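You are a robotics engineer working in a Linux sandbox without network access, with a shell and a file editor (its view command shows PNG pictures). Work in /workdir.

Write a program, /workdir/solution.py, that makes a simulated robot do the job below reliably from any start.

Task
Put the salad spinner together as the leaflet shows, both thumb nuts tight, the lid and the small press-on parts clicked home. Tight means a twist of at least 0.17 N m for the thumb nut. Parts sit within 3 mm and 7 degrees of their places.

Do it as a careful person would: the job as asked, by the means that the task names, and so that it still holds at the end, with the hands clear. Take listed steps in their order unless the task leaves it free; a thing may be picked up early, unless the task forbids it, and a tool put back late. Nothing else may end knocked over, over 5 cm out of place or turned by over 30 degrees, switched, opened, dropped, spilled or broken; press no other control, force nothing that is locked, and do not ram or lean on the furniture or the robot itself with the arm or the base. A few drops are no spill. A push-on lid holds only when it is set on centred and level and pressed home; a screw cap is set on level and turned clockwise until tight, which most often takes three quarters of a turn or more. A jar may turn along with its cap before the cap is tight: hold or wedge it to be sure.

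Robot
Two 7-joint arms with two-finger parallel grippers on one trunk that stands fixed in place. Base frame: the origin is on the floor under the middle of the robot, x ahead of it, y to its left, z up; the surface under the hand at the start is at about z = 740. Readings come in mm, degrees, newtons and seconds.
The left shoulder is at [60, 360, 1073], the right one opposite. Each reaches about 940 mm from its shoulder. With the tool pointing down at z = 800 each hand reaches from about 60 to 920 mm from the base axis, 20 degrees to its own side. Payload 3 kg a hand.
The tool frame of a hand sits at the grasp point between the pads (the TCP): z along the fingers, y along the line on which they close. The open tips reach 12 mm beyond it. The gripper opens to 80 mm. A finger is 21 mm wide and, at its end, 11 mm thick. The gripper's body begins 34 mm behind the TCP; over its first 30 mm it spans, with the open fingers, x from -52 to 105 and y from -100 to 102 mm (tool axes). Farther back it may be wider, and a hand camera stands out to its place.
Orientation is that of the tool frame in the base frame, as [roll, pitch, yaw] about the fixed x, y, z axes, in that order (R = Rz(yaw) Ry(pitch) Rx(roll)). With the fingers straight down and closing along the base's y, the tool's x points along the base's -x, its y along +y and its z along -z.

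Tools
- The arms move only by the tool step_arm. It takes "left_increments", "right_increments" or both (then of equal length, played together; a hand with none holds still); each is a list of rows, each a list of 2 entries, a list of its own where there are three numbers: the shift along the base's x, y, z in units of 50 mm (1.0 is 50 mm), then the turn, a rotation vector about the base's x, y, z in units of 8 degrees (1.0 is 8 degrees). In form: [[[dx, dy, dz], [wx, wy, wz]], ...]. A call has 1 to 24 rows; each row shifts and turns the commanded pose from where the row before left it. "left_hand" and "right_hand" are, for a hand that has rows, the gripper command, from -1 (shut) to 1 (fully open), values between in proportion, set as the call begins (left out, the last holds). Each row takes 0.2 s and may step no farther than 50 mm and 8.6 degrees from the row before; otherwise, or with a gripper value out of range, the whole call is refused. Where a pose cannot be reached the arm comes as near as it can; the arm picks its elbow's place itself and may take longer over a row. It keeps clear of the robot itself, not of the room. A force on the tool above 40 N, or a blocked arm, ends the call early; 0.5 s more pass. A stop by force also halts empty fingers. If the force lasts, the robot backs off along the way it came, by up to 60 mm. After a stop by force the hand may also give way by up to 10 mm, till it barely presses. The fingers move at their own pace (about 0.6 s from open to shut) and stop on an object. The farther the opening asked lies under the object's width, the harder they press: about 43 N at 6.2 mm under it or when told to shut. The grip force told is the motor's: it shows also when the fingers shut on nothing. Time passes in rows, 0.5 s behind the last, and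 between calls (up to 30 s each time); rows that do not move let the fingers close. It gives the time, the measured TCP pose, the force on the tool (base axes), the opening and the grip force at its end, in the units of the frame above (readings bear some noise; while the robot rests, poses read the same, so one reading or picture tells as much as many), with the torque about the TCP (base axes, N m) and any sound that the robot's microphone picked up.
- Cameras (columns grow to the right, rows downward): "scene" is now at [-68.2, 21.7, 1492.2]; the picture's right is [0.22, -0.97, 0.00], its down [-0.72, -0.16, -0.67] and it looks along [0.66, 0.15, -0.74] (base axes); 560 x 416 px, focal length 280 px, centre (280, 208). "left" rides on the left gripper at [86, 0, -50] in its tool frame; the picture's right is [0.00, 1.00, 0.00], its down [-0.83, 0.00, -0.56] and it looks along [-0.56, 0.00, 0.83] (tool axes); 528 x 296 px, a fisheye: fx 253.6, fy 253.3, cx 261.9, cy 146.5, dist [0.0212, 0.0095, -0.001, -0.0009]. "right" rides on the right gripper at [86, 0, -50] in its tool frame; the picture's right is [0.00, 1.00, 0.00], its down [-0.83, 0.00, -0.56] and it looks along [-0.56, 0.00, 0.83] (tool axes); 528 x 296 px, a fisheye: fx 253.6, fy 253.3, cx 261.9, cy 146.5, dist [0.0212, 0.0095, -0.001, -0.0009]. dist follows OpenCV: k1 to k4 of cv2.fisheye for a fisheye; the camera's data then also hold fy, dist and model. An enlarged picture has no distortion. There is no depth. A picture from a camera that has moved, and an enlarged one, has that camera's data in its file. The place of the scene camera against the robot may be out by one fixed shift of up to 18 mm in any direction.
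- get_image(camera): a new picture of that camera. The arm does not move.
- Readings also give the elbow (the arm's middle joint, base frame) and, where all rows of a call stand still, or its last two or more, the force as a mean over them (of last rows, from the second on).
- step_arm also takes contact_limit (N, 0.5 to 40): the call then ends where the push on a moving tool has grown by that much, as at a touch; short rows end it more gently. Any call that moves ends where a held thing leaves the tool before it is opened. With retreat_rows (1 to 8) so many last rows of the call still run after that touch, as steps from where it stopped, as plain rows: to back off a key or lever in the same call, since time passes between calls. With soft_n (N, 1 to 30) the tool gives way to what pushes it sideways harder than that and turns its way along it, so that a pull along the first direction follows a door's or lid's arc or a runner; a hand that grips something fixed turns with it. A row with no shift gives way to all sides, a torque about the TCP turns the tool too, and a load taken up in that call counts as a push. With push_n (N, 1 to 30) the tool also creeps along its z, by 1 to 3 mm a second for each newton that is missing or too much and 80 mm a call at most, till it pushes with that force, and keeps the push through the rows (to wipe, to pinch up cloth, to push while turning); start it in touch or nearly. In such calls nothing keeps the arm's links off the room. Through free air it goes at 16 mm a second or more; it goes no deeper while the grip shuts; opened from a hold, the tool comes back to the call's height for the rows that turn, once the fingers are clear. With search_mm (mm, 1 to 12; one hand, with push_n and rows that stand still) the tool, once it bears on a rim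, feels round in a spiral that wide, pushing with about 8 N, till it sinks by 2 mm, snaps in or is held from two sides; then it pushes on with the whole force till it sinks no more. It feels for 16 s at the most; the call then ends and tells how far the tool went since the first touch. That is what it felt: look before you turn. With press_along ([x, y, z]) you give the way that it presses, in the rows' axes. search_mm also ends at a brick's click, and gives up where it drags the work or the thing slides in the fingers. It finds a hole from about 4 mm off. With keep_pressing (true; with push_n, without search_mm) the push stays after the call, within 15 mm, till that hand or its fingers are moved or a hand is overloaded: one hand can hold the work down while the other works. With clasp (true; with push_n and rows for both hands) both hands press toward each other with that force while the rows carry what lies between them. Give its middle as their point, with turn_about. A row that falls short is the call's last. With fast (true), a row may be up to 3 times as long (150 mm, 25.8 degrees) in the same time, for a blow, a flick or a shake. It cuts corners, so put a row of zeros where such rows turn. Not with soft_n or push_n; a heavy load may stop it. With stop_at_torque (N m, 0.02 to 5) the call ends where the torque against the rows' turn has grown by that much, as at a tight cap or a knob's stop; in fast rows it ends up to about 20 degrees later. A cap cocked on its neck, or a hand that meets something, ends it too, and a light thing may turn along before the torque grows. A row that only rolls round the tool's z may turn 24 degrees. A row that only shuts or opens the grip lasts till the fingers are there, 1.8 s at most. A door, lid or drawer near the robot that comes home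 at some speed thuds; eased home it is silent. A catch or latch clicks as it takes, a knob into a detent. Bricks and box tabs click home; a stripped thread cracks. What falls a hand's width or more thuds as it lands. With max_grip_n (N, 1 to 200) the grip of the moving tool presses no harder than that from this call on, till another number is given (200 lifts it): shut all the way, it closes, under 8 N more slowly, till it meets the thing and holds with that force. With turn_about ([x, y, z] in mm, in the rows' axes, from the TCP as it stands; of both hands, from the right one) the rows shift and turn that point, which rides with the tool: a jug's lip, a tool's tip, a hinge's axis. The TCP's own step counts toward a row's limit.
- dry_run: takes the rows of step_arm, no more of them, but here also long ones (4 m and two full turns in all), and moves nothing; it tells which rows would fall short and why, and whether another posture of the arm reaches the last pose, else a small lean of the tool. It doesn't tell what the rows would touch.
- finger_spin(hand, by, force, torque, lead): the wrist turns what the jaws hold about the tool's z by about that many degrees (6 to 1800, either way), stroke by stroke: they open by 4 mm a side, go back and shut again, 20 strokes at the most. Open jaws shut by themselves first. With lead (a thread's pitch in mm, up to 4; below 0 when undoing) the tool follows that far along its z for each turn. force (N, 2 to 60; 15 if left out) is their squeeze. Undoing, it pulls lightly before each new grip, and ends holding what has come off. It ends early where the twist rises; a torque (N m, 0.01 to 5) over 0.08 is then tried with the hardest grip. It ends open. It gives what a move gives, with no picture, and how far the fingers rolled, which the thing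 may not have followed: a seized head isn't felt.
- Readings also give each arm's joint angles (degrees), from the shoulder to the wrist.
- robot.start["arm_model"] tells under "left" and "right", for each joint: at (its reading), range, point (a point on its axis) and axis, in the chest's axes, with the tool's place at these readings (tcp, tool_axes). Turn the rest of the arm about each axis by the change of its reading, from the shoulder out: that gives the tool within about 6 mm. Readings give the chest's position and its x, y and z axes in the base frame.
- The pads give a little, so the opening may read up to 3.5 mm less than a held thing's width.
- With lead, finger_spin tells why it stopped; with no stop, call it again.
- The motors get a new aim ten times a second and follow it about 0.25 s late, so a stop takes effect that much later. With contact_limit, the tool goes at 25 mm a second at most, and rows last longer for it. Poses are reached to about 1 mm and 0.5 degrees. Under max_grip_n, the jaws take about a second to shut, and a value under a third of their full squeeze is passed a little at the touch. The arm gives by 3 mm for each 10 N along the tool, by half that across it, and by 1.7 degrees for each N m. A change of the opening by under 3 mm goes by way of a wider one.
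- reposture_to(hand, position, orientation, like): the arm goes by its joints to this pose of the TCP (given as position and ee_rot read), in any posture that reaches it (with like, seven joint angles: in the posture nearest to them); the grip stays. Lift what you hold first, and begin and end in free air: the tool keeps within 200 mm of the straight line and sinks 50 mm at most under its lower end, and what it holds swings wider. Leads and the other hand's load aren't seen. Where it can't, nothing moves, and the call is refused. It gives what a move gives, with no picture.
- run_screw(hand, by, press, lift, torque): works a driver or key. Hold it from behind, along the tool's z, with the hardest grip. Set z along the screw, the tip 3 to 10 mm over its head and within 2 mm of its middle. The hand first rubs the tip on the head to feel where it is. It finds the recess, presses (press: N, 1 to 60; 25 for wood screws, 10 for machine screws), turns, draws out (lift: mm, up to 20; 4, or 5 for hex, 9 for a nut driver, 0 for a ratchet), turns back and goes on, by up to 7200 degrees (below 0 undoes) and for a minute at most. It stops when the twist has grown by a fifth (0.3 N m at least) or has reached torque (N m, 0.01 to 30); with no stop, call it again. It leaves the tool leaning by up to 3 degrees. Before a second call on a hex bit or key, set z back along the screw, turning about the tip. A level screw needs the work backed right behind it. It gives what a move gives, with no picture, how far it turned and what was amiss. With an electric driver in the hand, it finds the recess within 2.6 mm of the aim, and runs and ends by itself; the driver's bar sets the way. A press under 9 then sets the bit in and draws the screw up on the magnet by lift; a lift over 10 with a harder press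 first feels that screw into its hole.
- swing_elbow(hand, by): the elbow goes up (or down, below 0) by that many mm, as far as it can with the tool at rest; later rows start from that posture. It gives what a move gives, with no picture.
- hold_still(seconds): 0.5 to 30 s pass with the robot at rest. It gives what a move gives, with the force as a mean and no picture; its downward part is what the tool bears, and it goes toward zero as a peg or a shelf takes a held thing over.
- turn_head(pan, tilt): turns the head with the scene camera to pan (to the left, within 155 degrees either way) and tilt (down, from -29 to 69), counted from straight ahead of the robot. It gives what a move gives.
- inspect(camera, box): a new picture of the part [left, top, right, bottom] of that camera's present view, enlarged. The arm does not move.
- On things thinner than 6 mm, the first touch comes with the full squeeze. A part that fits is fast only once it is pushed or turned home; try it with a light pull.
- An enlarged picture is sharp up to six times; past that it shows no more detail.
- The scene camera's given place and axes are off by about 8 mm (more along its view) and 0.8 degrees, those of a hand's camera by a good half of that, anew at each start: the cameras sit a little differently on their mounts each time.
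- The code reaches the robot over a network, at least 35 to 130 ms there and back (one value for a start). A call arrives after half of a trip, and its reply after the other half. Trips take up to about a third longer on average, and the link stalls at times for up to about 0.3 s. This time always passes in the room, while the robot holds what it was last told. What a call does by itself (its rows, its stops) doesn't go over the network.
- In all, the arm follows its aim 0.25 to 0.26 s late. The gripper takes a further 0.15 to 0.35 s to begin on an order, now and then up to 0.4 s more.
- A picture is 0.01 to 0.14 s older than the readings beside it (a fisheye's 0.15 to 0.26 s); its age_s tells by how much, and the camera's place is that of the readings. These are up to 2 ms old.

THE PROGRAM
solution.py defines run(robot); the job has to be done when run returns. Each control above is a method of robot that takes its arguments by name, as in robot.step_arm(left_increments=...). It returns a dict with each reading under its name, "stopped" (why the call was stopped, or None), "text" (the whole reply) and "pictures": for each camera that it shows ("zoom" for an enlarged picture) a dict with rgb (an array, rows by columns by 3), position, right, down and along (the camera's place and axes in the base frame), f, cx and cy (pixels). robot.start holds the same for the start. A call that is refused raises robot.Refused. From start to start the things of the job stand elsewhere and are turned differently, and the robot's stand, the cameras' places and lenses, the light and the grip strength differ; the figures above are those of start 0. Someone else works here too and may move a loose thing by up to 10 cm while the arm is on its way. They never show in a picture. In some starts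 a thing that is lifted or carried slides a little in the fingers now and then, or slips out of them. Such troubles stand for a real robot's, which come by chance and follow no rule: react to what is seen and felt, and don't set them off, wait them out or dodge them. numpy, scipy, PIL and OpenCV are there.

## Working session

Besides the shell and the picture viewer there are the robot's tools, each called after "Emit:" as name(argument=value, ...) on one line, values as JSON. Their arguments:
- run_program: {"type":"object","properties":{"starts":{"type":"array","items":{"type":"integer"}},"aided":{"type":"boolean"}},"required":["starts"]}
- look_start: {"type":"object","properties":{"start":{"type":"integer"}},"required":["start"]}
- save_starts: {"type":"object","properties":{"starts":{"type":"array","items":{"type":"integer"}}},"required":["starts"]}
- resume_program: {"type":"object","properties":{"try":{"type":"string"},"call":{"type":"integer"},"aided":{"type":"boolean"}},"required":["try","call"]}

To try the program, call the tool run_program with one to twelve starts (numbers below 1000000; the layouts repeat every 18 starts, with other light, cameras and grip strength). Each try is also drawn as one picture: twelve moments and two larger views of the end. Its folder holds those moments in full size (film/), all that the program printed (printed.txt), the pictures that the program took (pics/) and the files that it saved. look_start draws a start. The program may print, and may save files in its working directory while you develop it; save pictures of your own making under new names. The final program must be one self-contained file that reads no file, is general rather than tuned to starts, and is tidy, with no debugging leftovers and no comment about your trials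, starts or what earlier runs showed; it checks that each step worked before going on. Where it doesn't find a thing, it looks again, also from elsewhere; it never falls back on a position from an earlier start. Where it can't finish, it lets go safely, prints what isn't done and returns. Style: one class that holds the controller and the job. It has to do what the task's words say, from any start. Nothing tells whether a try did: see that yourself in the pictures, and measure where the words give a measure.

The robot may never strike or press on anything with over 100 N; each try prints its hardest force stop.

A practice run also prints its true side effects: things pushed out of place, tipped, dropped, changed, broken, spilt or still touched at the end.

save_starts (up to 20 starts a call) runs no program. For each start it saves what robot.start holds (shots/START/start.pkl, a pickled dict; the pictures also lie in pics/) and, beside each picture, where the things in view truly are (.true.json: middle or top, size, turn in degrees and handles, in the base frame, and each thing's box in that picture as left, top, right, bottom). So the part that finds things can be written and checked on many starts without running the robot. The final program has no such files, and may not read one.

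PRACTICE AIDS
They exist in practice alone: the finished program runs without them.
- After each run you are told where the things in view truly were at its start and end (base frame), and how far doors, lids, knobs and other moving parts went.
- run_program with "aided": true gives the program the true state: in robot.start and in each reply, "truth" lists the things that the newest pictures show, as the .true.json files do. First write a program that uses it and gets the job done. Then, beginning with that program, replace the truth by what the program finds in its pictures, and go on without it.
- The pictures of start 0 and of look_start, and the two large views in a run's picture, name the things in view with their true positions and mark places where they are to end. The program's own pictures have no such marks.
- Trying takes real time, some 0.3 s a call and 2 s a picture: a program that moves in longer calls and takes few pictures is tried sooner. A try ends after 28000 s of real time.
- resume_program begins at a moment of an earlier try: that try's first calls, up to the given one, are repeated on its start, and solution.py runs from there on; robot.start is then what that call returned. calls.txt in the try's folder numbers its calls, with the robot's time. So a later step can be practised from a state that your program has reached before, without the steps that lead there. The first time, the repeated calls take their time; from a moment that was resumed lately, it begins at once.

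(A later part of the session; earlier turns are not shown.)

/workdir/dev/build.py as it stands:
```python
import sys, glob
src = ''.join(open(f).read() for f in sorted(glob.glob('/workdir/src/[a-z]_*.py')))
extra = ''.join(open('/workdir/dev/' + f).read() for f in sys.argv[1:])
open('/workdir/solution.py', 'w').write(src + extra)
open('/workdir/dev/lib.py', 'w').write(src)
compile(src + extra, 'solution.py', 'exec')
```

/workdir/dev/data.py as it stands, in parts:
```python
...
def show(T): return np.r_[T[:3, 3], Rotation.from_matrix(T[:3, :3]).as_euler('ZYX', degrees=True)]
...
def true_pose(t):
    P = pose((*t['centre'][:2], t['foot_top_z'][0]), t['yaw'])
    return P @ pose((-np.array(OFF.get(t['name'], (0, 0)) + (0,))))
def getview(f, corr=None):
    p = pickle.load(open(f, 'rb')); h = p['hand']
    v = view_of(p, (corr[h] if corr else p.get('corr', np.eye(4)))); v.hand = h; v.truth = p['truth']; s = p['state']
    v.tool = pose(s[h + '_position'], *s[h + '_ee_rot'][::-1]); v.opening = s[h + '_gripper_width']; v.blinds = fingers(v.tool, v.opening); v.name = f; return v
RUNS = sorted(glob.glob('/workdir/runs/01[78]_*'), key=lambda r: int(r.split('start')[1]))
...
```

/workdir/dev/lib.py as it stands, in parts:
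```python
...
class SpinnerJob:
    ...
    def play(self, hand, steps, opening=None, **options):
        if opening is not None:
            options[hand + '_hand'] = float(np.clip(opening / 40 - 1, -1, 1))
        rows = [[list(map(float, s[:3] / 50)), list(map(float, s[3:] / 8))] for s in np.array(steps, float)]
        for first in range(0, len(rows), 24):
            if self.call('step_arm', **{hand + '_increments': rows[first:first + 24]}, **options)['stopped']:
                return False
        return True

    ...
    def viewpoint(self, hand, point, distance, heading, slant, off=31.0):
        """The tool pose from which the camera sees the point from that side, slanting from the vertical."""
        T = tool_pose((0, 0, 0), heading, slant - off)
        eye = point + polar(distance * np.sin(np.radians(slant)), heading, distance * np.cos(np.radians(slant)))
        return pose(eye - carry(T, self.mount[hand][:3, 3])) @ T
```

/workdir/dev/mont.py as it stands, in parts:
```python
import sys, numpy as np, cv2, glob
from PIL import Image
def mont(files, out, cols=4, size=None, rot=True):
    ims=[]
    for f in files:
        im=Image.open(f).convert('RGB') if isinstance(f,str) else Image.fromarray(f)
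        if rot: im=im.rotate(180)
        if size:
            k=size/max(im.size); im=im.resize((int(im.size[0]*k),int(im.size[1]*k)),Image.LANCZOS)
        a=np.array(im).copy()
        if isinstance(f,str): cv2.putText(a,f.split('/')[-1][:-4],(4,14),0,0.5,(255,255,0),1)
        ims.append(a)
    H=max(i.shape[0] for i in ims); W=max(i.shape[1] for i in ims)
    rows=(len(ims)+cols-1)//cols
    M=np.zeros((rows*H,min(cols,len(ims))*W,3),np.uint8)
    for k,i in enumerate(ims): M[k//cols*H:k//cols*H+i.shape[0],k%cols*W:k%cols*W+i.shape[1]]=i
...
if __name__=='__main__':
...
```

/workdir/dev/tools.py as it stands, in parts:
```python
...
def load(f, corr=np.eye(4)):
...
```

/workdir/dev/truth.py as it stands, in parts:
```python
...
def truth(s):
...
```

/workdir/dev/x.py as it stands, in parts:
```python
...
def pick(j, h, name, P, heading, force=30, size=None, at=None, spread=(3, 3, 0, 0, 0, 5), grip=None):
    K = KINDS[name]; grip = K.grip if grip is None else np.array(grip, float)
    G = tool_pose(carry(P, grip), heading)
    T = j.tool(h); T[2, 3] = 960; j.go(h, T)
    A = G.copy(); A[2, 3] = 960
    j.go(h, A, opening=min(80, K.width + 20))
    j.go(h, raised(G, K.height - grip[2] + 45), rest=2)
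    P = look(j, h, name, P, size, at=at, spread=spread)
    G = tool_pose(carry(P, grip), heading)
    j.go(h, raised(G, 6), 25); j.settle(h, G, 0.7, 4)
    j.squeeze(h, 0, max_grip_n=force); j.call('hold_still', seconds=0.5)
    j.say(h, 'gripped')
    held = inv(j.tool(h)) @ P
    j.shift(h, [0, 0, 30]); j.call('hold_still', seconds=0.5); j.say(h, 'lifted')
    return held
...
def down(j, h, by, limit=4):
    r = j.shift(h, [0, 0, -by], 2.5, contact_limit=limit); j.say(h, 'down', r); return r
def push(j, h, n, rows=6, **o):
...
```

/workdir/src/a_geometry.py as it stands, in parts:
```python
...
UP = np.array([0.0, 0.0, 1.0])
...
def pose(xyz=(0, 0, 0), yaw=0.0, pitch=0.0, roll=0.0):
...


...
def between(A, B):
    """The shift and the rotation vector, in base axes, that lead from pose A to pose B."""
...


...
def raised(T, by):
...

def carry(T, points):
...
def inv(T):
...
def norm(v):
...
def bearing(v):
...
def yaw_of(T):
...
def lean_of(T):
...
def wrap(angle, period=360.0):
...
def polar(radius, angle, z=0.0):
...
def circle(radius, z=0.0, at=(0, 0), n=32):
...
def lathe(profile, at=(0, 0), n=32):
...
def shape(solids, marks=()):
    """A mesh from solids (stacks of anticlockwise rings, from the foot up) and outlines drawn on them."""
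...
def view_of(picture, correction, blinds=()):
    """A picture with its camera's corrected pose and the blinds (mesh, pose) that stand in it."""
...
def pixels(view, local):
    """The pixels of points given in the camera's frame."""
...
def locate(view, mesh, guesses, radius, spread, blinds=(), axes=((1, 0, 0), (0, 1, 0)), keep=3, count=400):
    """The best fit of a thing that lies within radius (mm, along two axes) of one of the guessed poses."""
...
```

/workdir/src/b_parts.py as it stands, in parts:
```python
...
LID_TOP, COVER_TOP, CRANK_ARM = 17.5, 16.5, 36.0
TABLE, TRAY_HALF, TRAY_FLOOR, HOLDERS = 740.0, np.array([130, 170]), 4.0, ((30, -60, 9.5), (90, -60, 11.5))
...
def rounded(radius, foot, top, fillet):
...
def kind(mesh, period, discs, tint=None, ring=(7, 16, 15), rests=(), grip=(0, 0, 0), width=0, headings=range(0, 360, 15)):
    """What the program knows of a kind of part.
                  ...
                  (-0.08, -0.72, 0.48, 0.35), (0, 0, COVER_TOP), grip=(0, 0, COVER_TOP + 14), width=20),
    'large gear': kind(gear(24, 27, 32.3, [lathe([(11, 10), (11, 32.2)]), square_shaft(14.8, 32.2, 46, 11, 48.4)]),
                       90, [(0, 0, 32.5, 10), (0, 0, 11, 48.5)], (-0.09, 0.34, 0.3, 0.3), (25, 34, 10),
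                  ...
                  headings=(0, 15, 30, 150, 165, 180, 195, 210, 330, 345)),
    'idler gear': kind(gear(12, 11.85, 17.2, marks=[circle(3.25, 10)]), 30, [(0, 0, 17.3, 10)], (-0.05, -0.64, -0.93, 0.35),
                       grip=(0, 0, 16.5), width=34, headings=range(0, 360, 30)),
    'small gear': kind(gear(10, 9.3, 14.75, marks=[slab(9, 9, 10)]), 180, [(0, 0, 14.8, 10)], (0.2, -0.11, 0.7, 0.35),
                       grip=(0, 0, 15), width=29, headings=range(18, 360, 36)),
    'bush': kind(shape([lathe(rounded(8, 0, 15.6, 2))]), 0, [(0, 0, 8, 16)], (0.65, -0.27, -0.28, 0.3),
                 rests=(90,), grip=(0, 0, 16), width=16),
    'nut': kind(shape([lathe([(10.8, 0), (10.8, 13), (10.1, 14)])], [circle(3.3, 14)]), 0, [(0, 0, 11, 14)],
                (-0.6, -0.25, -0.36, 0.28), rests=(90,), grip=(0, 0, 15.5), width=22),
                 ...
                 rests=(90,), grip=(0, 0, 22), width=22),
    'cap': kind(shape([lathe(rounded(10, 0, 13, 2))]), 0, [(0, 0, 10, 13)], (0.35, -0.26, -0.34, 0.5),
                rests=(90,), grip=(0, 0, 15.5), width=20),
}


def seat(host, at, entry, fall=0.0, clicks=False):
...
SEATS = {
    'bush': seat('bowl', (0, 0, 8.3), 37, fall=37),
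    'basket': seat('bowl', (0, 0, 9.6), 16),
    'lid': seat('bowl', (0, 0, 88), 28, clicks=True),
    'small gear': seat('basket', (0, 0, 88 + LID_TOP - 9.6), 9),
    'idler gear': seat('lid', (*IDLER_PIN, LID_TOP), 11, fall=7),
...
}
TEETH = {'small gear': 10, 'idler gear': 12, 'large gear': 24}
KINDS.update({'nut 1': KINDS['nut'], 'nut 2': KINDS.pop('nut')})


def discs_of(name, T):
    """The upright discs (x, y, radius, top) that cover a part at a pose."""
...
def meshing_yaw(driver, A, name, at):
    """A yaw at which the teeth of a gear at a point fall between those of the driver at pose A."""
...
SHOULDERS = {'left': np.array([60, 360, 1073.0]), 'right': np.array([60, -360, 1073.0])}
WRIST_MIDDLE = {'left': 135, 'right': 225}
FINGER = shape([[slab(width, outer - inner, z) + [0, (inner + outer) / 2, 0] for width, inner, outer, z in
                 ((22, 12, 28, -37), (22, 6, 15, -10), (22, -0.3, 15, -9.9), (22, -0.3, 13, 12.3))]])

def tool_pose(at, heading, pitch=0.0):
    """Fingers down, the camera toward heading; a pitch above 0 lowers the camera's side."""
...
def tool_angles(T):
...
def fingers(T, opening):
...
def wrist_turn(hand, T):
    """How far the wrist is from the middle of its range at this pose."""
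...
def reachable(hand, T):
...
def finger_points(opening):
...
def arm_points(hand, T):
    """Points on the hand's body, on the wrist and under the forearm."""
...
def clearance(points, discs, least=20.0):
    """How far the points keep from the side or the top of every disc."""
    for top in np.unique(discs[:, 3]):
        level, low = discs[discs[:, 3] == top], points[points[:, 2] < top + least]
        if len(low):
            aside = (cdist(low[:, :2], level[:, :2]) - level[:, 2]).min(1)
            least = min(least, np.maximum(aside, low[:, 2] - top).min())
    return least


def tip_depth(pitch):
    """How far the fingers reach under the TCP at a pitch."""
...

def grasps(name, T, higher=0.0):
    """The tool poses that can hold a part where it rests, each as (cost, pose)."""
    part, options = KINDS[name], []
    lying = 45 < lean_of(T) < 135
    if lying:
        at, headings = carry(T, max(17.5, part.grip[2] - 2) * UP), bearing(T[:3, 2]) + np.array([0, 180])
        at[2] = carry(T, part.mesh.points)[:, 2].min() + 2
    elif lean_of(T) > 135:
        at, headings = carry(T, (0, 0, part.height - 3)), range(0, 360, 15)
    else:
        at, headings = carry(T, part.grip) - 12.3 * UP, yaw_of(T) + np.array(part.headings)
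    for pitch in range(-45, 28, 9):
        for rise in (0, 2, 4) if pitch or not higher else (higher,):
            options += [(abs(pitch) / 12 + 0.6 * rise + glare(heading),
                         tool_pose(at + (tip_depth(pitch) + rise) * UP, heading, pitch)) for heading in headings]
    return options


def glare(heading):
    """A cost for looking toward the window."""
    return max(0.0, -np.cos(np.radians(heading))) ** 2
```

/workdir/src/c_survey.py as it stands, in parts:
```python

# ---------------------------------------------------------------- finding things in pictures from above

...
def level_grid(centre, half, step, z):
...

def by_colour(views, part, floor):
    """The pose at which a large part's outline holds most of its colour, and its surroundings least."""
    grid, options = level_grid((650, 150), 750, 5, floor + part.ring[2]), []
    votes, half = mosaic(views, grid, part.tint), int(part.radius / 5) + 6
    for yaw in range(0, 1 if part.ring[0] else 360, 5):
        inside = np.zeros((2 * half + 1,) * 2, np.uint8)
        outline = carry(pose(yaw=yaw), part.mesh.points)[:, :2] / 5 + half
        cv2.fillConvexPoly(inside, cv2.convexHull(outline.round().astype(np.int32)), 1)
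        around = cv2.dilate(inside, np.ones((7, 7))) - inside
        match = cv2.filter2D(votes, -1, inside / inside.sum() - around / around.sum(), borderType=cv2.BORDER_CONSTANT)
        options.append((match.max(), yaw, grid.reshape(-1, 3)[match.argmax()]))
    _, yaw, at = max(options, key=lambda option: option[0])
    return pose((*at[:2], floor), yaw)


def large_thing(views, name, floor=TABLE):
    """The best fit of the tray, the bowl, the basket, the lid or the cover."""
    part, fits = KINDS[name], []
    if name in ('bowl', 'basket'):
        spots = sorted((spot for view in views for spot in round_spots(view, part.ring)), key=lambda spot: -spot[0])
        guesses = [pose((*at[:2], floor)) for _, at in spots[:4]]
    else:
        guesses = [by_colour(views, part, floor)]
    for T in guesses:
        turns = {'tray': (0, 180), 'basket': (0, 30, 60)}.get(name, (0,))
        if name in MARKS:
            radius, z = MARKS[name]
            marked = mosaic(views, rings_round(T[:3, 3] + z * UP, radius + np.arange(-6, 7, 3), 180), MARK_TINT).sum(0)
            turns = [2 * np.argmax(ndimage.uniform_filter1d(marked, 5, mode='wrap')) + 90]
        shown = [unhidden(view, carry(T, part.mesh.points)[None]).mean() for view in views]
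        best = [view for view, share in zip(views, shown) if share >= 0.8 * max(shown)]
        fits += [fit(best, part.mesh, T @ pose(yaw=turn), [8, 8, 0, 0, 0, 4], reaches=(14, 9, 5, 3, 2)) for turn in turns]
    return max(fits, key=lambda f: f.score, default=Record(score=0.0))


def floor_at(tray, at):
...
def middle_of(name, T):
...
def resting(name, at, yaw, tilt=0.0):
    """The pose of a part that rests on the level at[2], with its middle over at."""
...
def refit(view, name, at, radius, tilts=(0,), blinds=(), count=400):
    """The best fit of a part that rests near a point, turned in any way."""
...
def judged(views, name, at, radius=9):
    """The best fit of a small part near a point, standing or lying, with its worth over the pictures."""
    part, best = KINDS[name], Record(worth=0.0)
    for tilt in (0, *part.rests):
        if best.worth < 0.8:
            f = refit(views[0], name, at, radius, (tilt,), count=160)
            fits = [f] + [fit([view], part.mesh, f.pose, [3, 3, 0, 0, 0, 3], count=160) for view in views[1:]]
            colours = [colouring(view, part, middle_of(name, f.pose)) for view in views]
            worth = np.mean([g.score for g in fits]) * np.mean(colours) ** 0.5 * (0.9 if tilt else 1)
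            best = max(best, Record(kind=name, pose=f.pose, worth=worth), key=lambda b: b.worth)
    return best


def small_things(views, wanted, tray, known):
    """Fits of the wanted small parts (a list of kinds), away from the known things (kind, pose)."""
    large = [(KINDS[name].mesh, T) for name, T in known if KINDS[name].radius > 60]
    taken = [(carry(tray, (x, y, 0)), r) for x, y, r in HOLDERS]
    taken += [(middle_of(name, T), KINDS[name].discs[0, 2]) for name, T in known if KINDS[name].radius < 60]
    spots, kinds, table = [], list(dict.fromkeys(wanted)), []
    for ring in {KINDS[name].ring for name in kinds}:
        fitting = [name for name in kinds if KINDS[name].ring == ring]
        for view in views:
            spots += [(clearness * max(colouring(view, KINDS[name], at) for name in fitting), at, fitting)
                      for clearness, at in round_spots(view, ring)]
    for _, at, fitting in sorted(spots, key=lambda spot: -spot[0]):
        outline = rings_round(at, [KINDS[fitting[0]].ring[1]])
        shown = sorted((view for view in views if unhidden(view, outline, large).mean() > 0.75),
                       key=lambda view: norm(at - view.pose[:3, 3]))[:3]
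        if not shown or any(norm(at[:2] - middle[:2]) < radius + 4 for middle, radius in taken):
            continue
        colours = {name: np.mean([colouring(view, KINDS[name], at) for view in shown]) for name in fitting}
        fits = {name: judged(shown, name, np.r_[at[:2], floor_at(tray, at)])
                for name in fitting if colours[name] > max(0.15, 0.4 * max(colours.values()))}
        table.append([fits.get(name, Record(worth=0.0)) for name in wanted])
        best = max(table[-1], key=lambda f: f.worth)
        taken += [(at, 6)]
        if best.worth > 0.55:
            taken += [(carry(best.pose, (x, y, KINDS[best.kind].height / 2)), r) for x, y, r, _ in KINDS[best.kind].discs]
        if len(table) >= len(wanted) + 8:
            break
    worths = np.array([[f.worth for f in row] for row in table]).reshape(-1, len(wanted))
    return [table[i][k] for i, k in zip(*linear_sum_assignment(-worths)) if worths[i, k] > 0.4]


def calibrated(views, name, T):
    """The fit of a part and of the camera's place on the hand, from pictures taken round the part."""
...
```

```bash
cd /workdir && python - <<'E'
p='src/b_parts.py'; s=open(p).read()
s=s.replace('''    """How far the points keep from the side or the top of every disc."""''','''    """How far the points keep from the side or the top of every disc; height counts threefold."""''')
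s=s.replace("points[points[:, 2] < top + least]","points[points[:, 2] < top + least / 3]")
s=s.replace("np.maximum(aside, low[:, 2] - top).min())","np.maximum(aside, 3 * (low[:, 2] - top)).min())")
a=s.index("def grasps("); b=s.index("def glare(")
s=s[:a]+'''def grasps(name, T, pitches=PITCHES, rises=(0, 2, 4)):
    """The tool poses that can hold a part where it rests, each as (cost, pose)."""
    part, tilt = KINDS[name], lean_of(T)
    tips, headings = carry(T, part.grip) - 12.3 * UP, yaw_of(T) + np.array(part.headings)
    if tilt > 45:
        tips = carry(T, max(17.5, part.grip[2] - 2) * UP)
        tips[2] = carry(T, part.mesh.points)[:, 2].min() + 2
    if 45 < tilt < 135:
        headings = bearing(T[:3, 2]) + np.array([0, 180])
    return [(abs(pitch) / 12 + 0.6 * rise + glare(heading), tool_pose(tips + (tip_depth(pitch) + rise) * UP, heading, pitch))
            for pitch in pitches for rise in rises for heading in headings]


def crowding(room):
    """A cost for having little room."""
    return np.inf if room < 1.5 else 0.8 * max(0.0, 9 - room)


'''+s[b:]
s=s.replace("WRIST_MIDDLE = {'left': 135, 'right': 225}\n","WRIST_MIDDLE = {'left': 135, 'right': 225}\nPITCHES = (-48, -40, -32, -24, -16, -8, 0, 8, 16, 24, 30)\n")
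s=s.replace("shape([lathe(rounded(8, 0, 15.6, 2))])","shape([lathe(rounded(8, 0, 15.6, 2))], [circle(4.4)])")
s=s.replace("shape([lathe(rounded(10, 0, 13, 2))])","shape([lathe(rounded(10, 0, 13, 2))], [circle(4.2)])")
s=s.replace("[circle(3.3, 14)])","[circle(3.3), circle(3.3, 14)])")
s=s.replace("    'nut': kind(","    'nut 1': kind(").replace("KINDS.update({'nut 1': KINDS['nut'], 'nut 2': KINDS.pop('nut')})\n","")
s=s.replace("""rests=(90,), grip=(0, 0, 15.5), width=20),
}
""","""rests=(90,), grip=(0, 0, 15.5), width=20),
}
KINDS['nut 2'] = KINDS['nut 1']
""")
open(p,'w').write(s)
E
cat > src/d_job.py <<'E'


class SpinnerJob:
    """Puts the salad spinner together: the left hand assembles, either hand brings awkward parts within its reach.

    A step that does not work raises RuntimeError; the part is then looked for again and the step repeated.
    """

    def __init__(self, robot):
        self.robot, self.now, self.clicked = robot, robot.start, False
        self.things, self.fitted, self.held, self.ground = {}, ['bowl'], {}, None
        self.correction, self.lens, self.mount = {}, {}, {}
        for hand in SHOULDERS:
            self.correction[hand] = np.eye(4)
            self.lens[hand] = view_of(robot.start['pictures'][hand], np.eye(4))
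            self.mount[hand] = inv(self.tool(hand)) @ self.lens[hand].given

    # ------------------------------------------------------------ moving

    def call(self, control, **arguments):
        reply = getattr(self.robot, control)(**arguments)
        self.now = {**self.now, **reply}
        self.clicked |= 'snap' in str(reply.get('heard'))
        return reply

    def tool(self, hand):
        return pose(self.now[hand + '_position'], *self.now[hand + '_ee_rot'][::-1])

    def opening(self, hand):
        return self.now[hand + '_gripper_width']

    def play(self, hand, steps, opening=None, **options):
        """Run steps (shift and turn); False if they ended at a touch or a twist that was asked for."""
        if opening is not None:
            options[hand + '_hand'] = float(np.clip(opening / 40 - 1, -1, 1))
        rows = [[list(map(float, s[:3] / 50)), list(map(float, s[3:] / 8))] for s in np.array(steps, float)]
        for first in range(0, len(rows), 24):
            stopped = self.call('step_arm', **{hand + '_increments': rows[first:first + 24]}, **options)['stopped']
            if hand in self.held and self.opening(hand) < KINDS[self.held[hand].name].width - 7:
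                raise RuntimeError(f'the {self.held.pop(hand).name} slipped out of the fingers')
            if stopped and not options.keys() & {'contact_limit', 'stop_at_torque', 'push_n'}:
                raise RuntimeError(f'the {hand} arm was stopped: {stopped}')
            if stopped:
                return False
        return True

    def go(self, hand, *goals, stride=40.0, rest=0, **options):
        """Move through some poses, the wrist turning within its range."""
        ends, steps = [], []
        for T in (self.tool(hand), *goals):
            heading = bearing(T[:3, 3] - SHOULDERS[hand]) + WRIST_MIDDLE[hand] + wrist_turn(hand, T)
            ends.append(np.r_[T[:3, 3], heading, tool_angles(T)[1:]])
        for start, end in zip(ends, ends[1:]):
            count = int(max(norm((end - start)[:3]) / stride, np.abs(end - start)[3:].sum() / 8.4)) + 1
            poses = [pose(p[:3], *p[3:]) @ pose(roll=180) for p in np.linspace(start, end, count + 1)]
            steps += [between(a, b) for a, b in zip(poses, poses[1:])]
        return self.play(hand, steps + [np.zeros(6)] * rest, **options)

    def settle(self, hand, goal, tolerance):
        for _ in range(10):
            error = between(self.tool(hand), goal)
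            if norm(error[:2]) < tolerance and abs(error[2]) < 3 * tolerance and norm(error[3:]) < 1.5 * tolerance:
                return
            self.play(hand, [0.8 * error])

    def squeeze(self, hand, opening, **options):
        self.play(hand, [np.zeros(6)], opening, **options)

    def over_all(self, hand):
        """The height at which the hand, with what it holds, passes over everything."""
        hang = KINDS[self.held[hand].name].grip[2] + 10 if hand in self.held else 20
        return max([TABLE + 110, *(discs_of(*thing)[:, 3].max() for thing in self.things.items())]) + hang + 25

    def travel(self, hand, goal, opening=None, rest=2):
        """Go up, across and down to a pose, the last part feeling for anything in the way."""
        here, height = self.tool(hand), self.over_all(hand)
        if here[2, 3] < height - 30:
            self.go(hand, raised(here, 30), stride=15)
        above = raised(goal, max(0, height - goal[2, 3]))
        self.go(hand, raised(here, max(0, height - here[2, 3])), above, opening=opening, rest=rest * (goal[2, 3] >= height))
        if goal[2, 3] < height:
            discs = self.obstacles()
            near = discs[norm(discs[:, :2] - goal[:2, 3]) < discs[:, 2] + 220]
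            free = raised(goal, max(0, height - discs[:, 3].max() + max(near[:, 3], default=TABLE) - 15 - goal[2, 3]))
            self.go(hand, free, stride=30, rest=rest * (free[2, 3] <= goal[2, 3]))
            if free[2, 3] > goal[2, 3] and not self.go(hand, goal, stride=10, rest=rest, contact_limit=4):
                raise RuntimeError(f'something is in the way of the {hand} hand')

    def park(self, hand):
        side = np.sign(SHOULDERS[hand][1])
        goal = tool_pose((400, 520 * side, 1080), 180 - 60 * side)
        if norm(between(self.tool(hand), goal)[:3]) > 30:
            self.travel(hand, goal, rest=0)

    def take_turn(self, hand):
        for other in SHOULDERS.keys() - {hand}:
            self.park(other)

    # ------------------------------------------------------------ looking

    def picture(self, hand, point, size):
        """An enlarged picture that spans about that size round a point."""
        local = carry(inv(self.tool(hand) @ self.mount[hand] @ self.correction[hand]), point)
        half = float(np.clip(self.lens[hand].f[0] * np.arctan(size / 2 / norm(local)), 44, 147))
        u, v = np.clip(pixels(self.lens[hand], local), half, np.array(self.lens[hand].rgb.shape[1::-1]) - half)
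        reply = self.call('inspect', camera=hand, box=[int(u - half), int(v - half), int(u + half), int(v + half)])
        view = view_of(reply['pictures']['zoom'], self.correction[hand], fingers(self.tool(hand), self.opening(hand)))
        view.hand = hand
        return view

    def viewpoint(self, hand, point, distance, heading, slant, off=34.0):
        """The tool pose from which the camera sees the point from that side, slanting from the vertical."""
        T = tool_pose((0, 0, 0), heading, slant - off)
        eye = point + polar(distance * np.sin(np.radians(slant)), heading, distance * np.cos(np.radians(slant)))
        return pose(eye - carry(T, self.mount[hand][:3, 3])) @ T

    def from_above(self, hand, places, turn=10):
        views = []
        self.take_turn(hand)
        for x, y in places:
            point = np.array([x, y, TABLE])
            heading = bearing(point - SHOULDERS[hand]) + turn * np.sign(SHOULDERS[hand][1])
            self.travel(hand, self.viewpoint(hand, point, 330, heading, 10), 80)
            views.append(self.picture(hand, point, 1000))
        return views

    def calibrate(self, hand, name, views):
        """Find how the hand's camera sits on its mount, from pictures all round a large part."""
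        for _ in range(3):
            self.things[name] = large_thing(views, name, self.things['tray']).pose
            point, poses, close = carry(self.things[name], (0, 0, 20)), [], []
            for turn in range(-140, 141, 10):
                heading = bearing(point - SHOULDERS[hand]) + WRIST_MIDDLE[hand] + turn
                options = (self.viewpoint(hand, point, 140 + KINDS[name].radius, heading, slant, 31) for slant in (38, 30, 22, 14))
                poses += [T for T in options if reachable(hand, T) and self.room(hand, T, 80) > 15][:1]
            for k in np.linspace(0, len(poses) - 1, 4).round().astype(int):
                self.go(hand, poses[k], stride=48, rest=2)
                close.append(self.picture(hand, point, 2.15 * KINDS[name].radius))
            f = calibrated(close, name, self.things[name])
            if f.score > 0.5:
                self.correction[hand] = self.correction[hand] @ f.mount
                return
            views[:] = self.from_above(hand, LOOKOUTS[hand], 40)
        raise RuntimeError(f'the {name} was not found')

    def survey(self):
        """Calibrate the cameras and find every thing."""
        views = {'right': self.from_above('right', LOOKOUTS['right'])}
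        self.things['tray'] = large_thing(views['right'], 'tray').pose
        self.calibrate('right', 'cover', views['right'])
        views['left'] = self.from_above('left', LOOKOUTS['left'])
        self.calibrate('left', 'lid', views['left'])
        views = views['right'] + views['left']
        for view in views:
            view.pose = view.given @ self.correction[view.hand]
        self.things = {}
        self.find(list(KINDS), views)
        outlines = [carry(T, KINDS[name].mesh.points)[:, :2] for name, T in self.things.items()]
        self.ground = cv2.convexHull(np.vstack(outlines).astype(np.float32))

    def identify(self, names, views):
        """Note where the pictures show the named things; gives the names of those that they don't show."""
        for name in names:
            self.things.pop(name, None)
        for name in (name for name in KINDS if name in names and KINDS[name].radius > 60):
            f = large_thing(views, name, self.things.get('tray'))
            if f.score > 0.36:
                self.things[name] = f.pose
        small = [name for name in names if KINDS[name].radius < 60]
        if small and 'tray' in self.things:
            self.things.update({f.name: f.pose for f in small_things(views, small, self.things)})
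        return [name for name in names if name not in self.things]

    def find(self, names, views):
        """Find things in the pictures, or else look over the whole table, from other sides each time."""
        missing = self.identify(names, views)
        for turn, shift in ((10, 0), (50, -70), (90, 70)):
            if missing:
                views = [view for hand in SHOULDERS for view in self.from_above(hand, np.add(LOOKOUTS[hand], shift), turn)]
                missing = self.identify([name for name in KINDS if name not in self.fitted or name in missing], views)
        if missing:
            raise RuntimeError('not found: ' + ', '.join(missing))

    def blinds(self, but):
        """The fitted and the held parts, as things that can hide another."""
        poses = {name: self.things[name] for name in self.fitted[3:]}
        poses.update({held.name: self.tool(hand) @ held.pose for hand, held in self.held.items()})
        return [(KINDS[name].mesh, T) for name, T in poses.items() if name != but]

    def examine(self, hand, name):
        """Look closely at a loose part; False if it is not as it was thought to be."""
        part, was = KINDS[name], self.things[name]
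        view = self.picture(hand, middle_of(name, was), 2 * part.radius + 40)
        at = middle_of(name, was)
        at[2] = floor_at(self.things['tray'], at)
        if carry(was, part.mesh.points)[:, 2].min() > TABLE + 6:
            fits = {name: locate(view, part.mesh, [was], 6, [2, 2, 3, 4, 4, 6], self.blinds(name))}
        else:
            rivals = [other for other in LOOK_ALIKES if name in LOOK_ALIKES and other not in self.fitted]
            fits = {other: refit(view, other, at, 9, (0, *KINDS[other].rests)) for other in {name, *rivals}}
        seen = max(fits, key=lambda other: fits[other].score + 0.1 * (other == name))
        if fits[seen].score < 0.4:
            raise RuntimeError(f'the {name} is no longer where it was')
        self.things[name], self.things[seen] = self.things[seen], fits[seen].pose
        return seen == name and norm(self.things[name][:3, 2] - was[:3, 2]) < 0.3

    def follow(self, view, name):
        """Measure anew the spinner as a whole, and one of its parts."""
        frame = 'lid' if 'lid' in self.fitted else 'bowl'
        f = locate(view, KINDS[frame].mesh, [self.things[frame]], 8, [3, 3, 0, 0, 0, 3], self.blinds(frame), keep=2)
        if f.score < 0.3:
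            raise RuntimeError('the spinner is no longer where it was')
        moved = f.pose @ inv(self.things[frame])
        self.things.update({other: moved @ self.things[other] for other in self.fitted})
        if name != frame:
            part = KINDS[name]
            guesses = [self.things[name] @ pose(yaw=turn) for turn in np.arange(-12, 13, 4)]
            f = locate(view, part.mesh, guesses, 1, [0.4, 0.4, 0, 0, 0, 4], self.blinds(name))
            if f.score > 0.3:
                self.things[name] = f.pose

    def measure_hold(self, hand, view):
        """Measure how the part sits between the fingers."""
        held = self.held[hand]
        part, T = KINDS[held.name], self.tool(hand)
        f = locate(view, part.mesh, [T @ held.pose], 3, [1, 1, 0.4, 1, 1, 3 if part.period else 0], axes=T[:3, :2].T)
        if f.score > 0.3:
            held.pose = inv(T) @ f.pose

    # ------------------------------------------------------------ planning

    def obstacles(self, but=None):
        return np.vstack([discs_of(name, T) for name, T in self.things.items() if name != but])

    def room(self, hand, T, opening, name=None, P=None):
        """The room that the arm has at a pose, handling a part at pose P; the leaflet leans behind the things."""
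        arm = arm_points(hand, T)
        points = arm if opening is None else np.vstack([arm, carry(T, finger_points(opening))])
        behind = carry(self.things['tray'], KINDS['tray'].mesh.points)[:, 0].max() + 65
        room = min(clearance(points, self.obstacles(name)), 3 * (arm[:, 2].min() - TABLE - 2))
        if name:
            room = min(room, clearance(arm, discs_of(name, P)))
            behind = max(behind, carry(P, KINDS[name].mesh.points)[:, 0].max() + 35)
        return min(room, np.min(behind + 0.36 * (points[:, 2] - TABLE) - points[:, 0]))

    def homes(self, name):
        """The poses in which a part may end, each as (cost, pose)."""
        host = self.things[SEATS[name].host]
        at = carry(pose(host[:3, 3], yaw_of(host)), SEATS[name].at)
        driver = {'idler gear': 'small gear', 'large gear': 'idler gear'}.get(name)
        if driver:
            yaws = meshing_yaw(driver, self.things[driver], name, at) + np.arange(0, 360, 360 / TEETH[name])
        else:
            yaws = yaw_of(host) + np.arange(0, 360, {'lid': 360, 'cover': 360, 'small gear': 90, 'crank': 90}.get(name, 10))
        period = {'large gear': 90, 'crank': 360}.get(name)
        return [(abs(wrap(yaw - yaw_of(self.things['lid']) - 90, period)) / 10 if period else 0, pose(at, yaw)) for yaw in yaws]

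    def seating(self, name, held, near=None):
        """The left tool's best pose for putting a held part home."""
        seat, best = SEATS[name], Record(cost=np.inf)
        for cost, home in self.homes(name):
            T = home @ inv(held)
            cost += glare(yaw_of(T)) if near is None else abs(wrap(yaw_of(T) - yaw_of(near)))
            if cost < best.cost and reachable('left', T):
                opening = None if seat.host == 'bowl' else KINDS[name].width + 7
                room = self.room('left', raised(T, seat.fall), opening, name, raised(home, seat.fall))
                cost += crowding(room if near is None else max(room, 1.5))
                best = min(best, Record(cost=cost, tool=T, home=home), key=lambda option: option.cost)
        return best

    def spots(self, name):
        """Free places on the table or the tray within the left hand's reach, the roomiest first."""
        part, discs = KINDS[name], self.obstacles(name)
        grid = np.vstack([self.things[name][:3, 3], level_grid((550, 200), 500, 25, 0).reshape(-1, 3)])
        needed = discs[:, 2] + np.maximum(part.radius + 10, np.where(discs[:, 3] > TABLE + 36, 110, 40))
        slack = np.minimum((cdist(grid[:, :2], discs[:, :2]) - needed).min(1), 10)
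        order = np.argsort(0.03 * norm((grid - grid[0])[:, :2]) - slack)
        return [np.r_[grid[k, :2], floor_at(self.things['tray'], grid[k])] for k in order
                if slack[k] > -70 and 380 < norm((grid[k] - SHOULDERS['left'])[:2]) < 760
                and cv2.pointPolygonTest(self.ground, tuple(grid[k, :2]), True) > 0.6 * part.radius][:80]

    def way_in(self, name, P):
        """The best grasp with which the left hand can take a part from pose P straight to its home."""
        best = Record(cost=np.inf)
        pitches = PITCHES if KINDS[name].radius > 60 else (0,)
        options = grasps(name, P, pitches, {'bush': (6,), 'idler gear': (0, 2)}.get(name, (0, 2, 4))) if lean_of(P) < 20 else []
        for cost, G in sorted(options, key=lambda option: option[0]):
            if cost < best.cost and reachable('left', G):
                cost += crowding(self.room('left', G, KINDS[name].width + 12, name, P))
                if cost < best.cost and self.seating(name, inv(G) @ P).cost < np.inf:
                    best = Record(cost=cost, hand='left', grasp=G, rest=None)
        return best

    def way_round(self, name, P, tilt, spots):
        """The best grasp with which a hand can put a part down at a tilt, where it is easier to take."""
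        options, verdicts = [], {}
        for cost, G in grasps(name, P):
            axis = G[:3, :3].T @ P[:3, 2]
            upright = np.degrees(np.arctan2(-axis[0], -axis[2]))
            pitch = min(wrap(upright + tilt), wrap(upright - tilt), key=abs)
            lean = abs(pitch - np.clip(pitch, PITCHES[0], PITCHES[-1]))
            options += [(cost + lean / 2 + crowding(self.room(hand, G, KINDS[name].width + 12, name, P)), hand, G, pitch)
                        for hand in SHOULDERS if lean < 21 and reachable(hand, G)]
        for cost, hand, G, pitch in sorted(options, key=lambda option: option[0])[:24]:
            for spot in spots if cost < np.inf else ():
                for T, Q in put_downs(hand, name, inv(G) @ P, spot, pitch):
                    key = (*spot, round(bearing(Q[:3, 2] if tilt else Q[:3, 0]) / 10) if tilt or KINDS[name].period else 0)
                    if verdicts.get(key, True) and self.room(hand, T, KINDS[name].width + 12, name, Q) > 5 \
                            and clearance(carry(Q, KINDS[name].mesh.points), self.obstacles(name)) > 8:
                        rest = resting(name, spot, bearing(Q[:3, 2]), tilt) if tilt else pose(spot, yaw_of(Q))
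                        verdicts[key] = (self.way_round(name, rest, 0, spots[:6]) if tilt else self.way_in(name, rest)).cost < 12
                        if verdicts[key]:
                            return Record(cost=cost, hand=hand, grasp=G, rest=rest, release=T)
        return Record(cost=np.inf)

    def plan(self, name):
        P = self.things[name]
        best = self.way_in(name, P)
        if best.cost > 6:
            spots = self.spots(name)
            way = self.way_round(name, P, 0, spots)
            if way.cost == np.inf and lean_of(P) > 45:
                way = self.way_round(name, P, min(90, lean_of(P)), spots)
            best = way if way.cost + 4 < best.cost else best
        if best.cost == np.inf:
            raise RuntimeError(f'there is no room to take the {name}')
        return best

    # ------------------------------------------------------------ handling

    def sink(self, hand, goal, limit, stride=2.5):
        """Go down to a pose till the push grows by the limit; gives the height that is left."""
        self.go(hand, goal, stride=stride, contact_limit=limit)
        return self.tool(hand)[2, 3] - goal[2, 3]

    def grasp(self, hand, name, G):
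        part = KINDS[name]
        self.settle(hand, raised(G, self.tool(hand)[2, 3] - G[2, 3]), 1.5)
        if self.sink(hand, raised(G, 5), 4, 5) > 4:
            raise RuntimeError(f'the fingers met something on their way to the {name}')
        self.settle(hand, raised(G, 5), 0.8)
        self.sink(hand, G, 4)
        self.squeeze(hand, 0, max_grip_n=30)
        self.call('hold_still', seconds=0.5)
        if not part.width - 5 < self.opening(hand) < part.width + 3:
            self.squeeze(hand, part.width + 14)
            raise RuntimeError(f'the {name} was not gripped')
        self.held[hand] = Record(name=name, pose=inv(self.tool(hand)) @ self.things.pop(name))

    def let_go(self, hand, wider=8):
        held = self.held.pop(hand)
        self.things[held.name] = self.tool(hand) @ held.pose
        self.squeeze(hand, self.opening(hand) + wider)

    def put_down(self, hand, T, rest):
        name = self.held[hand].name
        self.travel(hand, raised(T, 25), rest=0)
        if self.sink(hand, raised(T, 6), 4, 5) > 4 or self.sink(hand, raised(T, -4), 3) > 9:
            raise RuntimeError(f'the place for the {name} is not free')
        self.let_go(hand, 14)
        self.things[name] = rest

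    def fetch(self, name):
        """Get a part into the left hand, by way of another place where that is needed."""
        for _ in range(6):
            way = self.plan(name)
            self.take_turn(way.hand)
            top = carry(self.things[name], KINDS[name].mesh.points)[:, 2].max()
            self.travel(way.hand, raised(way.grasp, max(40, top + 36 - way.grasp[2, 3])), KINDS[name].width + 12)
            before = self.things[name]
            if not self.examine(way.hand, name):
                continue
            options = grasps(name, self.things[name], (round(tool_angles(way.grasp)[1]),), (0, 2, 4, 6))
            G = min((T for _, T in options), key=lambda T: norm(between(T, way.grasp) * [0, 0, 1, 1, 1, 1]))
            self.grasp(way.hand, name, G)
            if way.rest is None:
                return
            self.put_down(way.hand, way.release, way.rest)
        raise RuntimeError(f'the {name} could not be brought within reach')

    def bring(self, name):
        """Take a part and hold it just over its home."""
        seat = SEATS[name]
        self.fetch(name)
        held = self.held['left']
        way = self.seating(name, held.pose)
        if way.cost == np.inf:
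            raise RuntimeError(f'there is no room to fit the {name}')
        self.travel('left', raised(way.tool, max(seat.entry + 12, 110 * (name == 'basket'))))
        view = self.picture('left', middle_of(name, self.tool('left') @ held.pose), 400)
        self.measure_hold('left', view)
        if name not in ('basket', 'lid'):
            self.follow(view, seat.host)
        way = self.seating(name, held.pose, way.tool)
        if self.sink('left', raised(way.tool, seat.entry + 3), 4, 5) > 4:
            raise RuntimeError(f'the {name} met something on its way')
        self.settle('left', raised(way.tool, max(seat.entry + 2, seat.fall) if name != 'bush' else seat.fall), 0.35)
        return way

    def check(self, name, home):
        """Rise, look at a part that was let go, and note it as fitted if it sits at home."""
        part, here = KINDS[name], self.tool('left')
        self.go('left', raised(here, 25), raised(here, max(45, home[2, 3] + part.height + 30 - here[2, 3])), stride=15, rest=2)
        view = self.picture('left', middle_of(name, home), 2 * part.radius + 40)
        guesses = [home @ pose(yaw=turn) for turn in ((-8, -4, 0, 4, 8) if part.period else (0,))]
        f = locate(view, part.mesh, guesses, 12, [0.5, 0.5, 4, 3, 3, 4], self.blinds(name), (UP, here[:3, 1]))
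        off = between(home, f.pose)
        self.things[name] = f.pose
        if f.score < 0.3 or norm(off[:3]) > 2.5 or lean_of(f.pose) > 5:
            raise RuntimeError(f'the {name} does not sit at home')
        self.things[name] = pose((*f.pose[:2, 3], home[2, 3]), yaw_of(f.pose))
        self.fitted.append(name)

    def press(self, name, home):
        """Press on the middle of a part till it clicks."""
        at = (-8, 0, LID_TOP) if name == 'lid' else (0, 0, KINDS[name].height)
        heading = yaw_of(home) + 180 if name == 'lid' else yaw_of(self.tool('left'))
        T = tool_pose(carry(home, at) + 12.3 * UP, heading)
        self.go('left', raised(self.tool('left'), 30), stride=15)
        self.squeeze('left', 24 if name == 'lid' else 0)
        self.go('left', raised(T, 12), stride=15)
        for limit in (6, 8, 8):
            if not self.clicked:
                self.sink('left', raised(T, -8), limit)

    def insert(self, name):
        seat, way = SEATS[name], self.bring(name)
        self.clicked = False
        if name != 'bush':
            left = self.sink('left', raised(way.tool, seat.fall or -2), 5)
        self.let_go('left')
        if seat.clicks and not self.clicked:
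            self.press(name, way.home)
        self.check(name, way.home)
E
python - <<'E'
p='/workdir/src/b_parts.py'; s=open(p).read()
s=s.replace('''def crowding(room):''','''def put_downs(hand, name, held, spot, pitch):
    """The reachable poses of the tool and of its part for putting the part down on a spot."""
    level = tool_pose((0, 0, 0), 0, np.clip(pitch, PITCHES[0], PITCHES[-1]))
    lowest = min(carry(level @ held, KINDS[name].mesh.points)[:, 2].min(), -tip_depth(tool_angles(level)[1]) - 1)
    level = pose(-np.r_[middle_of(name, level @ held)[:2], lowest]) @ level
    for turn in sorted(range(-135, 136, 30), key=abs):
        T = pose(spot, bearing(spot - SHOULDERS[hand]) + WRIST_MIDDLE[hand] + turn) @ level
        if reachable(hand, T):
            yield T, T @ held


def crowding(room):''')
s=s.replace("PITCHES = (","LOOKOUTS = {'right': [(510, -90), (760, -90), (760, -330), (510, -330)],\n            'left': [(510, 150), (760, 150), (760, 390), (510, 390), (510, 620), (760, 620)]}\nPITCHES = (",1)
s=s.replace("TEETH = {","LOOK_ALIKES = ('bush', 'cap', 'stopper', 'nut 1', 'nut 2')\nTEETH = {")
open(p,'w').write(s)
p='/workdir/src/c_survey.py'; s=open(p).read()
s=s.replace('''def large_thing(views, name, floor=TABLE):''','''def large_thing(views, name, tray=None):''')
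s=s.replace("guesses = [pose((*at[:2], floor)) for _, at in spots[:4]]","guesses = [pose((*at[:2], TABLE)) for _, at in spots[:4]]")
s=s.replace("guesses = [by_colour(views, part, floor)]","guesses = [by_colour(views, part)]")
s=s.replace("def by_colour(views, part, floor):","def by_colour(views, part):").replace("floor + part.ring[2]","TABLE + part.ring[2]").replace("return pose((*at[:2], floor), yaw)","return pose((*at[:2], TABLE), yaw)")
s=s.replace("""    for T in guesses:
        turns = {""","""    for T in guesses:
        T[2, 3] = TABLE if tray is None else floor_at(tray, T[:3, 3])
        turns = {""")
s=s.replace('''def small_things(views, wanted, tray, known):
    """Fits of the wanted small parts (a list of kinds), away from the known things (kind, pose)."""
    large = [(KINDS[name].mesh, T) for name, T in known if KINDS[name].radius > 60]
''','''def small_things(views, wanted, known):
    """Fits of the wanted small parts, away from the known things."""
    tray, large = known['tray'], [(KINDS[name].mesh, T) for name, T in known.items() if 60 < KINDS[name].radius < 150]
''')
s=s.replace("for name, T in known if KINDS[name].radius < 60]","for name, T in known.items() if KINDS[name].radius < 60]")
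s=s.replace("""    spots, kinds, table = [], list(dict.fromkeys(wanted)), []
    for ring in {KINDS[name].ring for name in kinds}:
        fitting = [name for name in kinds if""","""    spots, table = [], []
    for ring in {KINDS[name].ring for name in wanted}:
        fitting = [name for name in wanted if""")
s=s.replace("Record(kind=name, pose","Record(name=name, pose").replace("best.kind","best.name")
open(p,'w').write(s)
E
cat > dev/t13.py <<'E'
from data import *
from truth import truth
from multiprocessing import Pool
def world(T):
    things = {}
    for t in T:
        n = t['name']
        if n == 'nut': n = 'nut 2' if 'nut 1' in things else 'nut 1'
        if n not in KINDS: continue
        things[n] = true_pose(t) if t['tilt'] < 5 else resting(n, np.array([*t['centre'][:2], t['foot_top_z'][0]]), t['yaw'], KINDS[n].rests[0])
    return things
def job(things):
    j = SpinnerJob.__new__(SpinnerJob); j.things = things; j.fitted = ['bowl']; j.held = {}
    j.ground = cv2.convexHull(np.vstack([carry(T, KINDS[n].mesh.points)[:, :2] for n, T in things.items()]).astype(np.float32)); return j
def one(a):
    s, seed = a
    T = pickle.load(open([r for r in RUNS if r.endswith(f'start{s}')][0] + '/truth.pkl', 'rb')) if s not in (11, 12, 17) else truth(s)
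    j = job(world(T)); out = [str(s)]; t0 = time.time(); rng = np.random.default_rng(seed * 100 + s)
    for n in SEATS:
        if seed and rng.random() < 0.5:
            for _ in range(30):
                P = j.things[n]; at = middle_of(n, P) + polar(rng.uniform(30, 100), rng.uniform(0, 360)); at[2] = floor_at(j.things['tray'], at)
                Q = resting(n, at, rng.uniform(0, 360), rng.choice([0, *KINDS[n].rests]) if seed > 1 else 0)
                if clearance(carry(Q, KINDS[n].mesh.points), j.obstacles(n)) > 5 and cv2.pointPolygonTest(j.ground, tuple(at[:2]), True) > 0: j.things[n] = Q; break
        for k in range(4):
            t1 = time.time()
            try: w = j.plan(n)
            except RuntimeError as e: out.append(f'FAIL {n} {show(j.things[n]).round()} {time.time()-t1:.0f}s'); w = None; break
            p = tool_angles(w.grasp)[1]
            if w.rest is not None: out.append(f'{n}:{w.hand[0]}{p:.0f}' + ('L' if lean_of(j.things[n]) > 45 else '') + (f'({w.cost:.0f})' if w.cost > 7 else '') + (f'[{time.time()-t1:.0f}s]' if time.time() - t1 > 4 else '')); j.things[n] = w.rest
            else:
                if abs(p) > 1 or w.cost > 5: out.append(f'{n}=>{p:.0f}({w.cost:.0f})')
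                break
        e = j.seating(n, inv(w.grasp) @ j.things[n]) if w else None
        j.things[n] = e.home if e else j.homes(n)[0][1]; j.fitted.append(n)
        if s == 0 and not seed: out.append(f'<{n} {e.cost:.1f} h{yaw_of(e.tool)-yaw_of(j.things["bowl"]):.0f}>' if e else '')
    return ' '.join(out) + f' {time.time()-t0:.0f}s'
if __name__ == '__main__':
    for r in Pool(2).imap(one, [(s, int(sys.argv[1])) for s in range(18)]): print(r, flush=True)
E
cd dev; export OMP_NUM_THREADS=1 OPENBLAS_NUM_THREADS=1; python build.py && timeout 500 python t13.py 0
```

```text
0 <bush 0.0 h-170> <basket 0.0 h-95> <lid 0.1 h24> small gear:r0 <small gear 4.5 h-2> <idler gear 4.3 h-59> <large gear 0.4 h-34> cover=>-8(1) <cover 0.6 h60> <nut 1 0.4 h5> <nut 2 0.4 h-25> button:r-16 <button 4.3 h-170> <stopper 0.7 h-105> <crank 3.4 h86> <cap 0.0 h-95> FAIL grip [847.  -7. 748.  94.  90.   0.] 0s  6s
1 bush=>0(7) basket=>-24(2) idler gear:r8[4s] large gear:r0[6s] cover=>-24(2) nut 1:r-32[5s] button:r0[5s] FAIL crank [863. 118. 740. -13.   0.   0.] 1s cap:l24[12s] grip:r0[6s] 46s
2 basket=>-8(1) small gear:r-0 idler gear:l-8 cover=>-40(3) nut 2:r0[7s] stopper:r0[5s] crank:r0 cap:l8[11s] 30s
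3 basket=>-8(1) small gear:r0 idler gear:l-16 large gear:r0[5s] FAIL cover [ 765. -196.  744.  -89.    0.    0.] 7s nut 1:r0[6s] button:r-8[6s] stopper:r0[5s] cap:r0[8s] 40s
4 basket=>-8(1) idler gear:r0 cover=>-16(1) nut 1:l-32[10s] stopper:r0[5s] 19s
5 bush:l16[4s] basket=>-8(1) idler gear:r0[4s] nut 1:r0[7s] nut 2:l24[4s] stopper:r0[5s] crank:r-40(8)[5s] 31s
6 basket=>-8(1) lid=>24(2) small gear:l24 large gear:r0[5s] cover=>-8(1) nut 1:r-16[5s] nut 2:l-48(10)[12s] crank:l-40 28s
7 bush:l16[8s] basket=>-24(2) small gear:r24[4s] idler gear:r8 cover=>-24(2) nut 1:r0[8s] nut 2:r16[10s] FAIL crank [ 843.  168.  740. -130.    0.    0.] 1s grip:r0[8s] 46s
8 bush:l24[7s] basket=>-8(1) small gear:r0[4s] idler gear:r0 cover=>-32(3) nut 2:r0[6s] FAIL stopper [ 572. -314.  738.    9.   60.   -0.] 1s crank:l-16 cap:r0[6s] grip:r-24 31s
9 bush:r8[6s] basket=>-16(1) small gear:r0 cover=>-8(1) nut 1:l24[5s] grip:l-24 16s
10 bush:l-24[7s] idler gear:l-24 large gear:l-8[4s] cover=>-16(1) nut 2:l24[13s] stopper:r0[9s] crank:r-24 cap:r0[8s] grip:r-8[7s] 52s
11 large gear:r-16 cover=>-8(1) button:r8 stopper:r0[6s] grip:r0[10s] 25s
12 bush:r0[9s] basket=>-8(1) idler gear:l-8 large gear:r0[4s] cover=>-16(1) nut 2:l-24 button:r0[7s] crank:l-16 grip:r0[9s] 36s
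13 bush:r-16[6s] nut 1:l16[6s] nut 2:r8[13s] stopper:r16[9s] 38s
14 FAIL bush [ 792.  100.  740. -165.    0.    0.] 2s basket=>-8(1) idler gear:r-32 cover=>-32(3) nut 1:r0[6s] crank:r0 cap:l16[11s] grip:r-32 29s
15 basket=>30(4) small gear:r-16(8) cover=>-24(2) nut 1:r0[7s] stopper:l-48[7s] FAIL crank [870. 295. 740.  62.   0.   0.] 1s grip:l-16 21s
16 bush:l-24[5s] small gear:l8 small gear=>0(5) idler gear:r0 cover=>-8(1) nut 1:l16[10s] nut 2:r8 cap:r8[4s] grip:r0[8s] 37s
17 basket=>-24(2) grip:r0[8s] 10s
multiprocessing/pool.py:125: UserWarning: Gimbal lock detected. Setting third angle to zero since it is not possible to uniquely determine all angles.
  result = (True, func(*args, **kwds))
```

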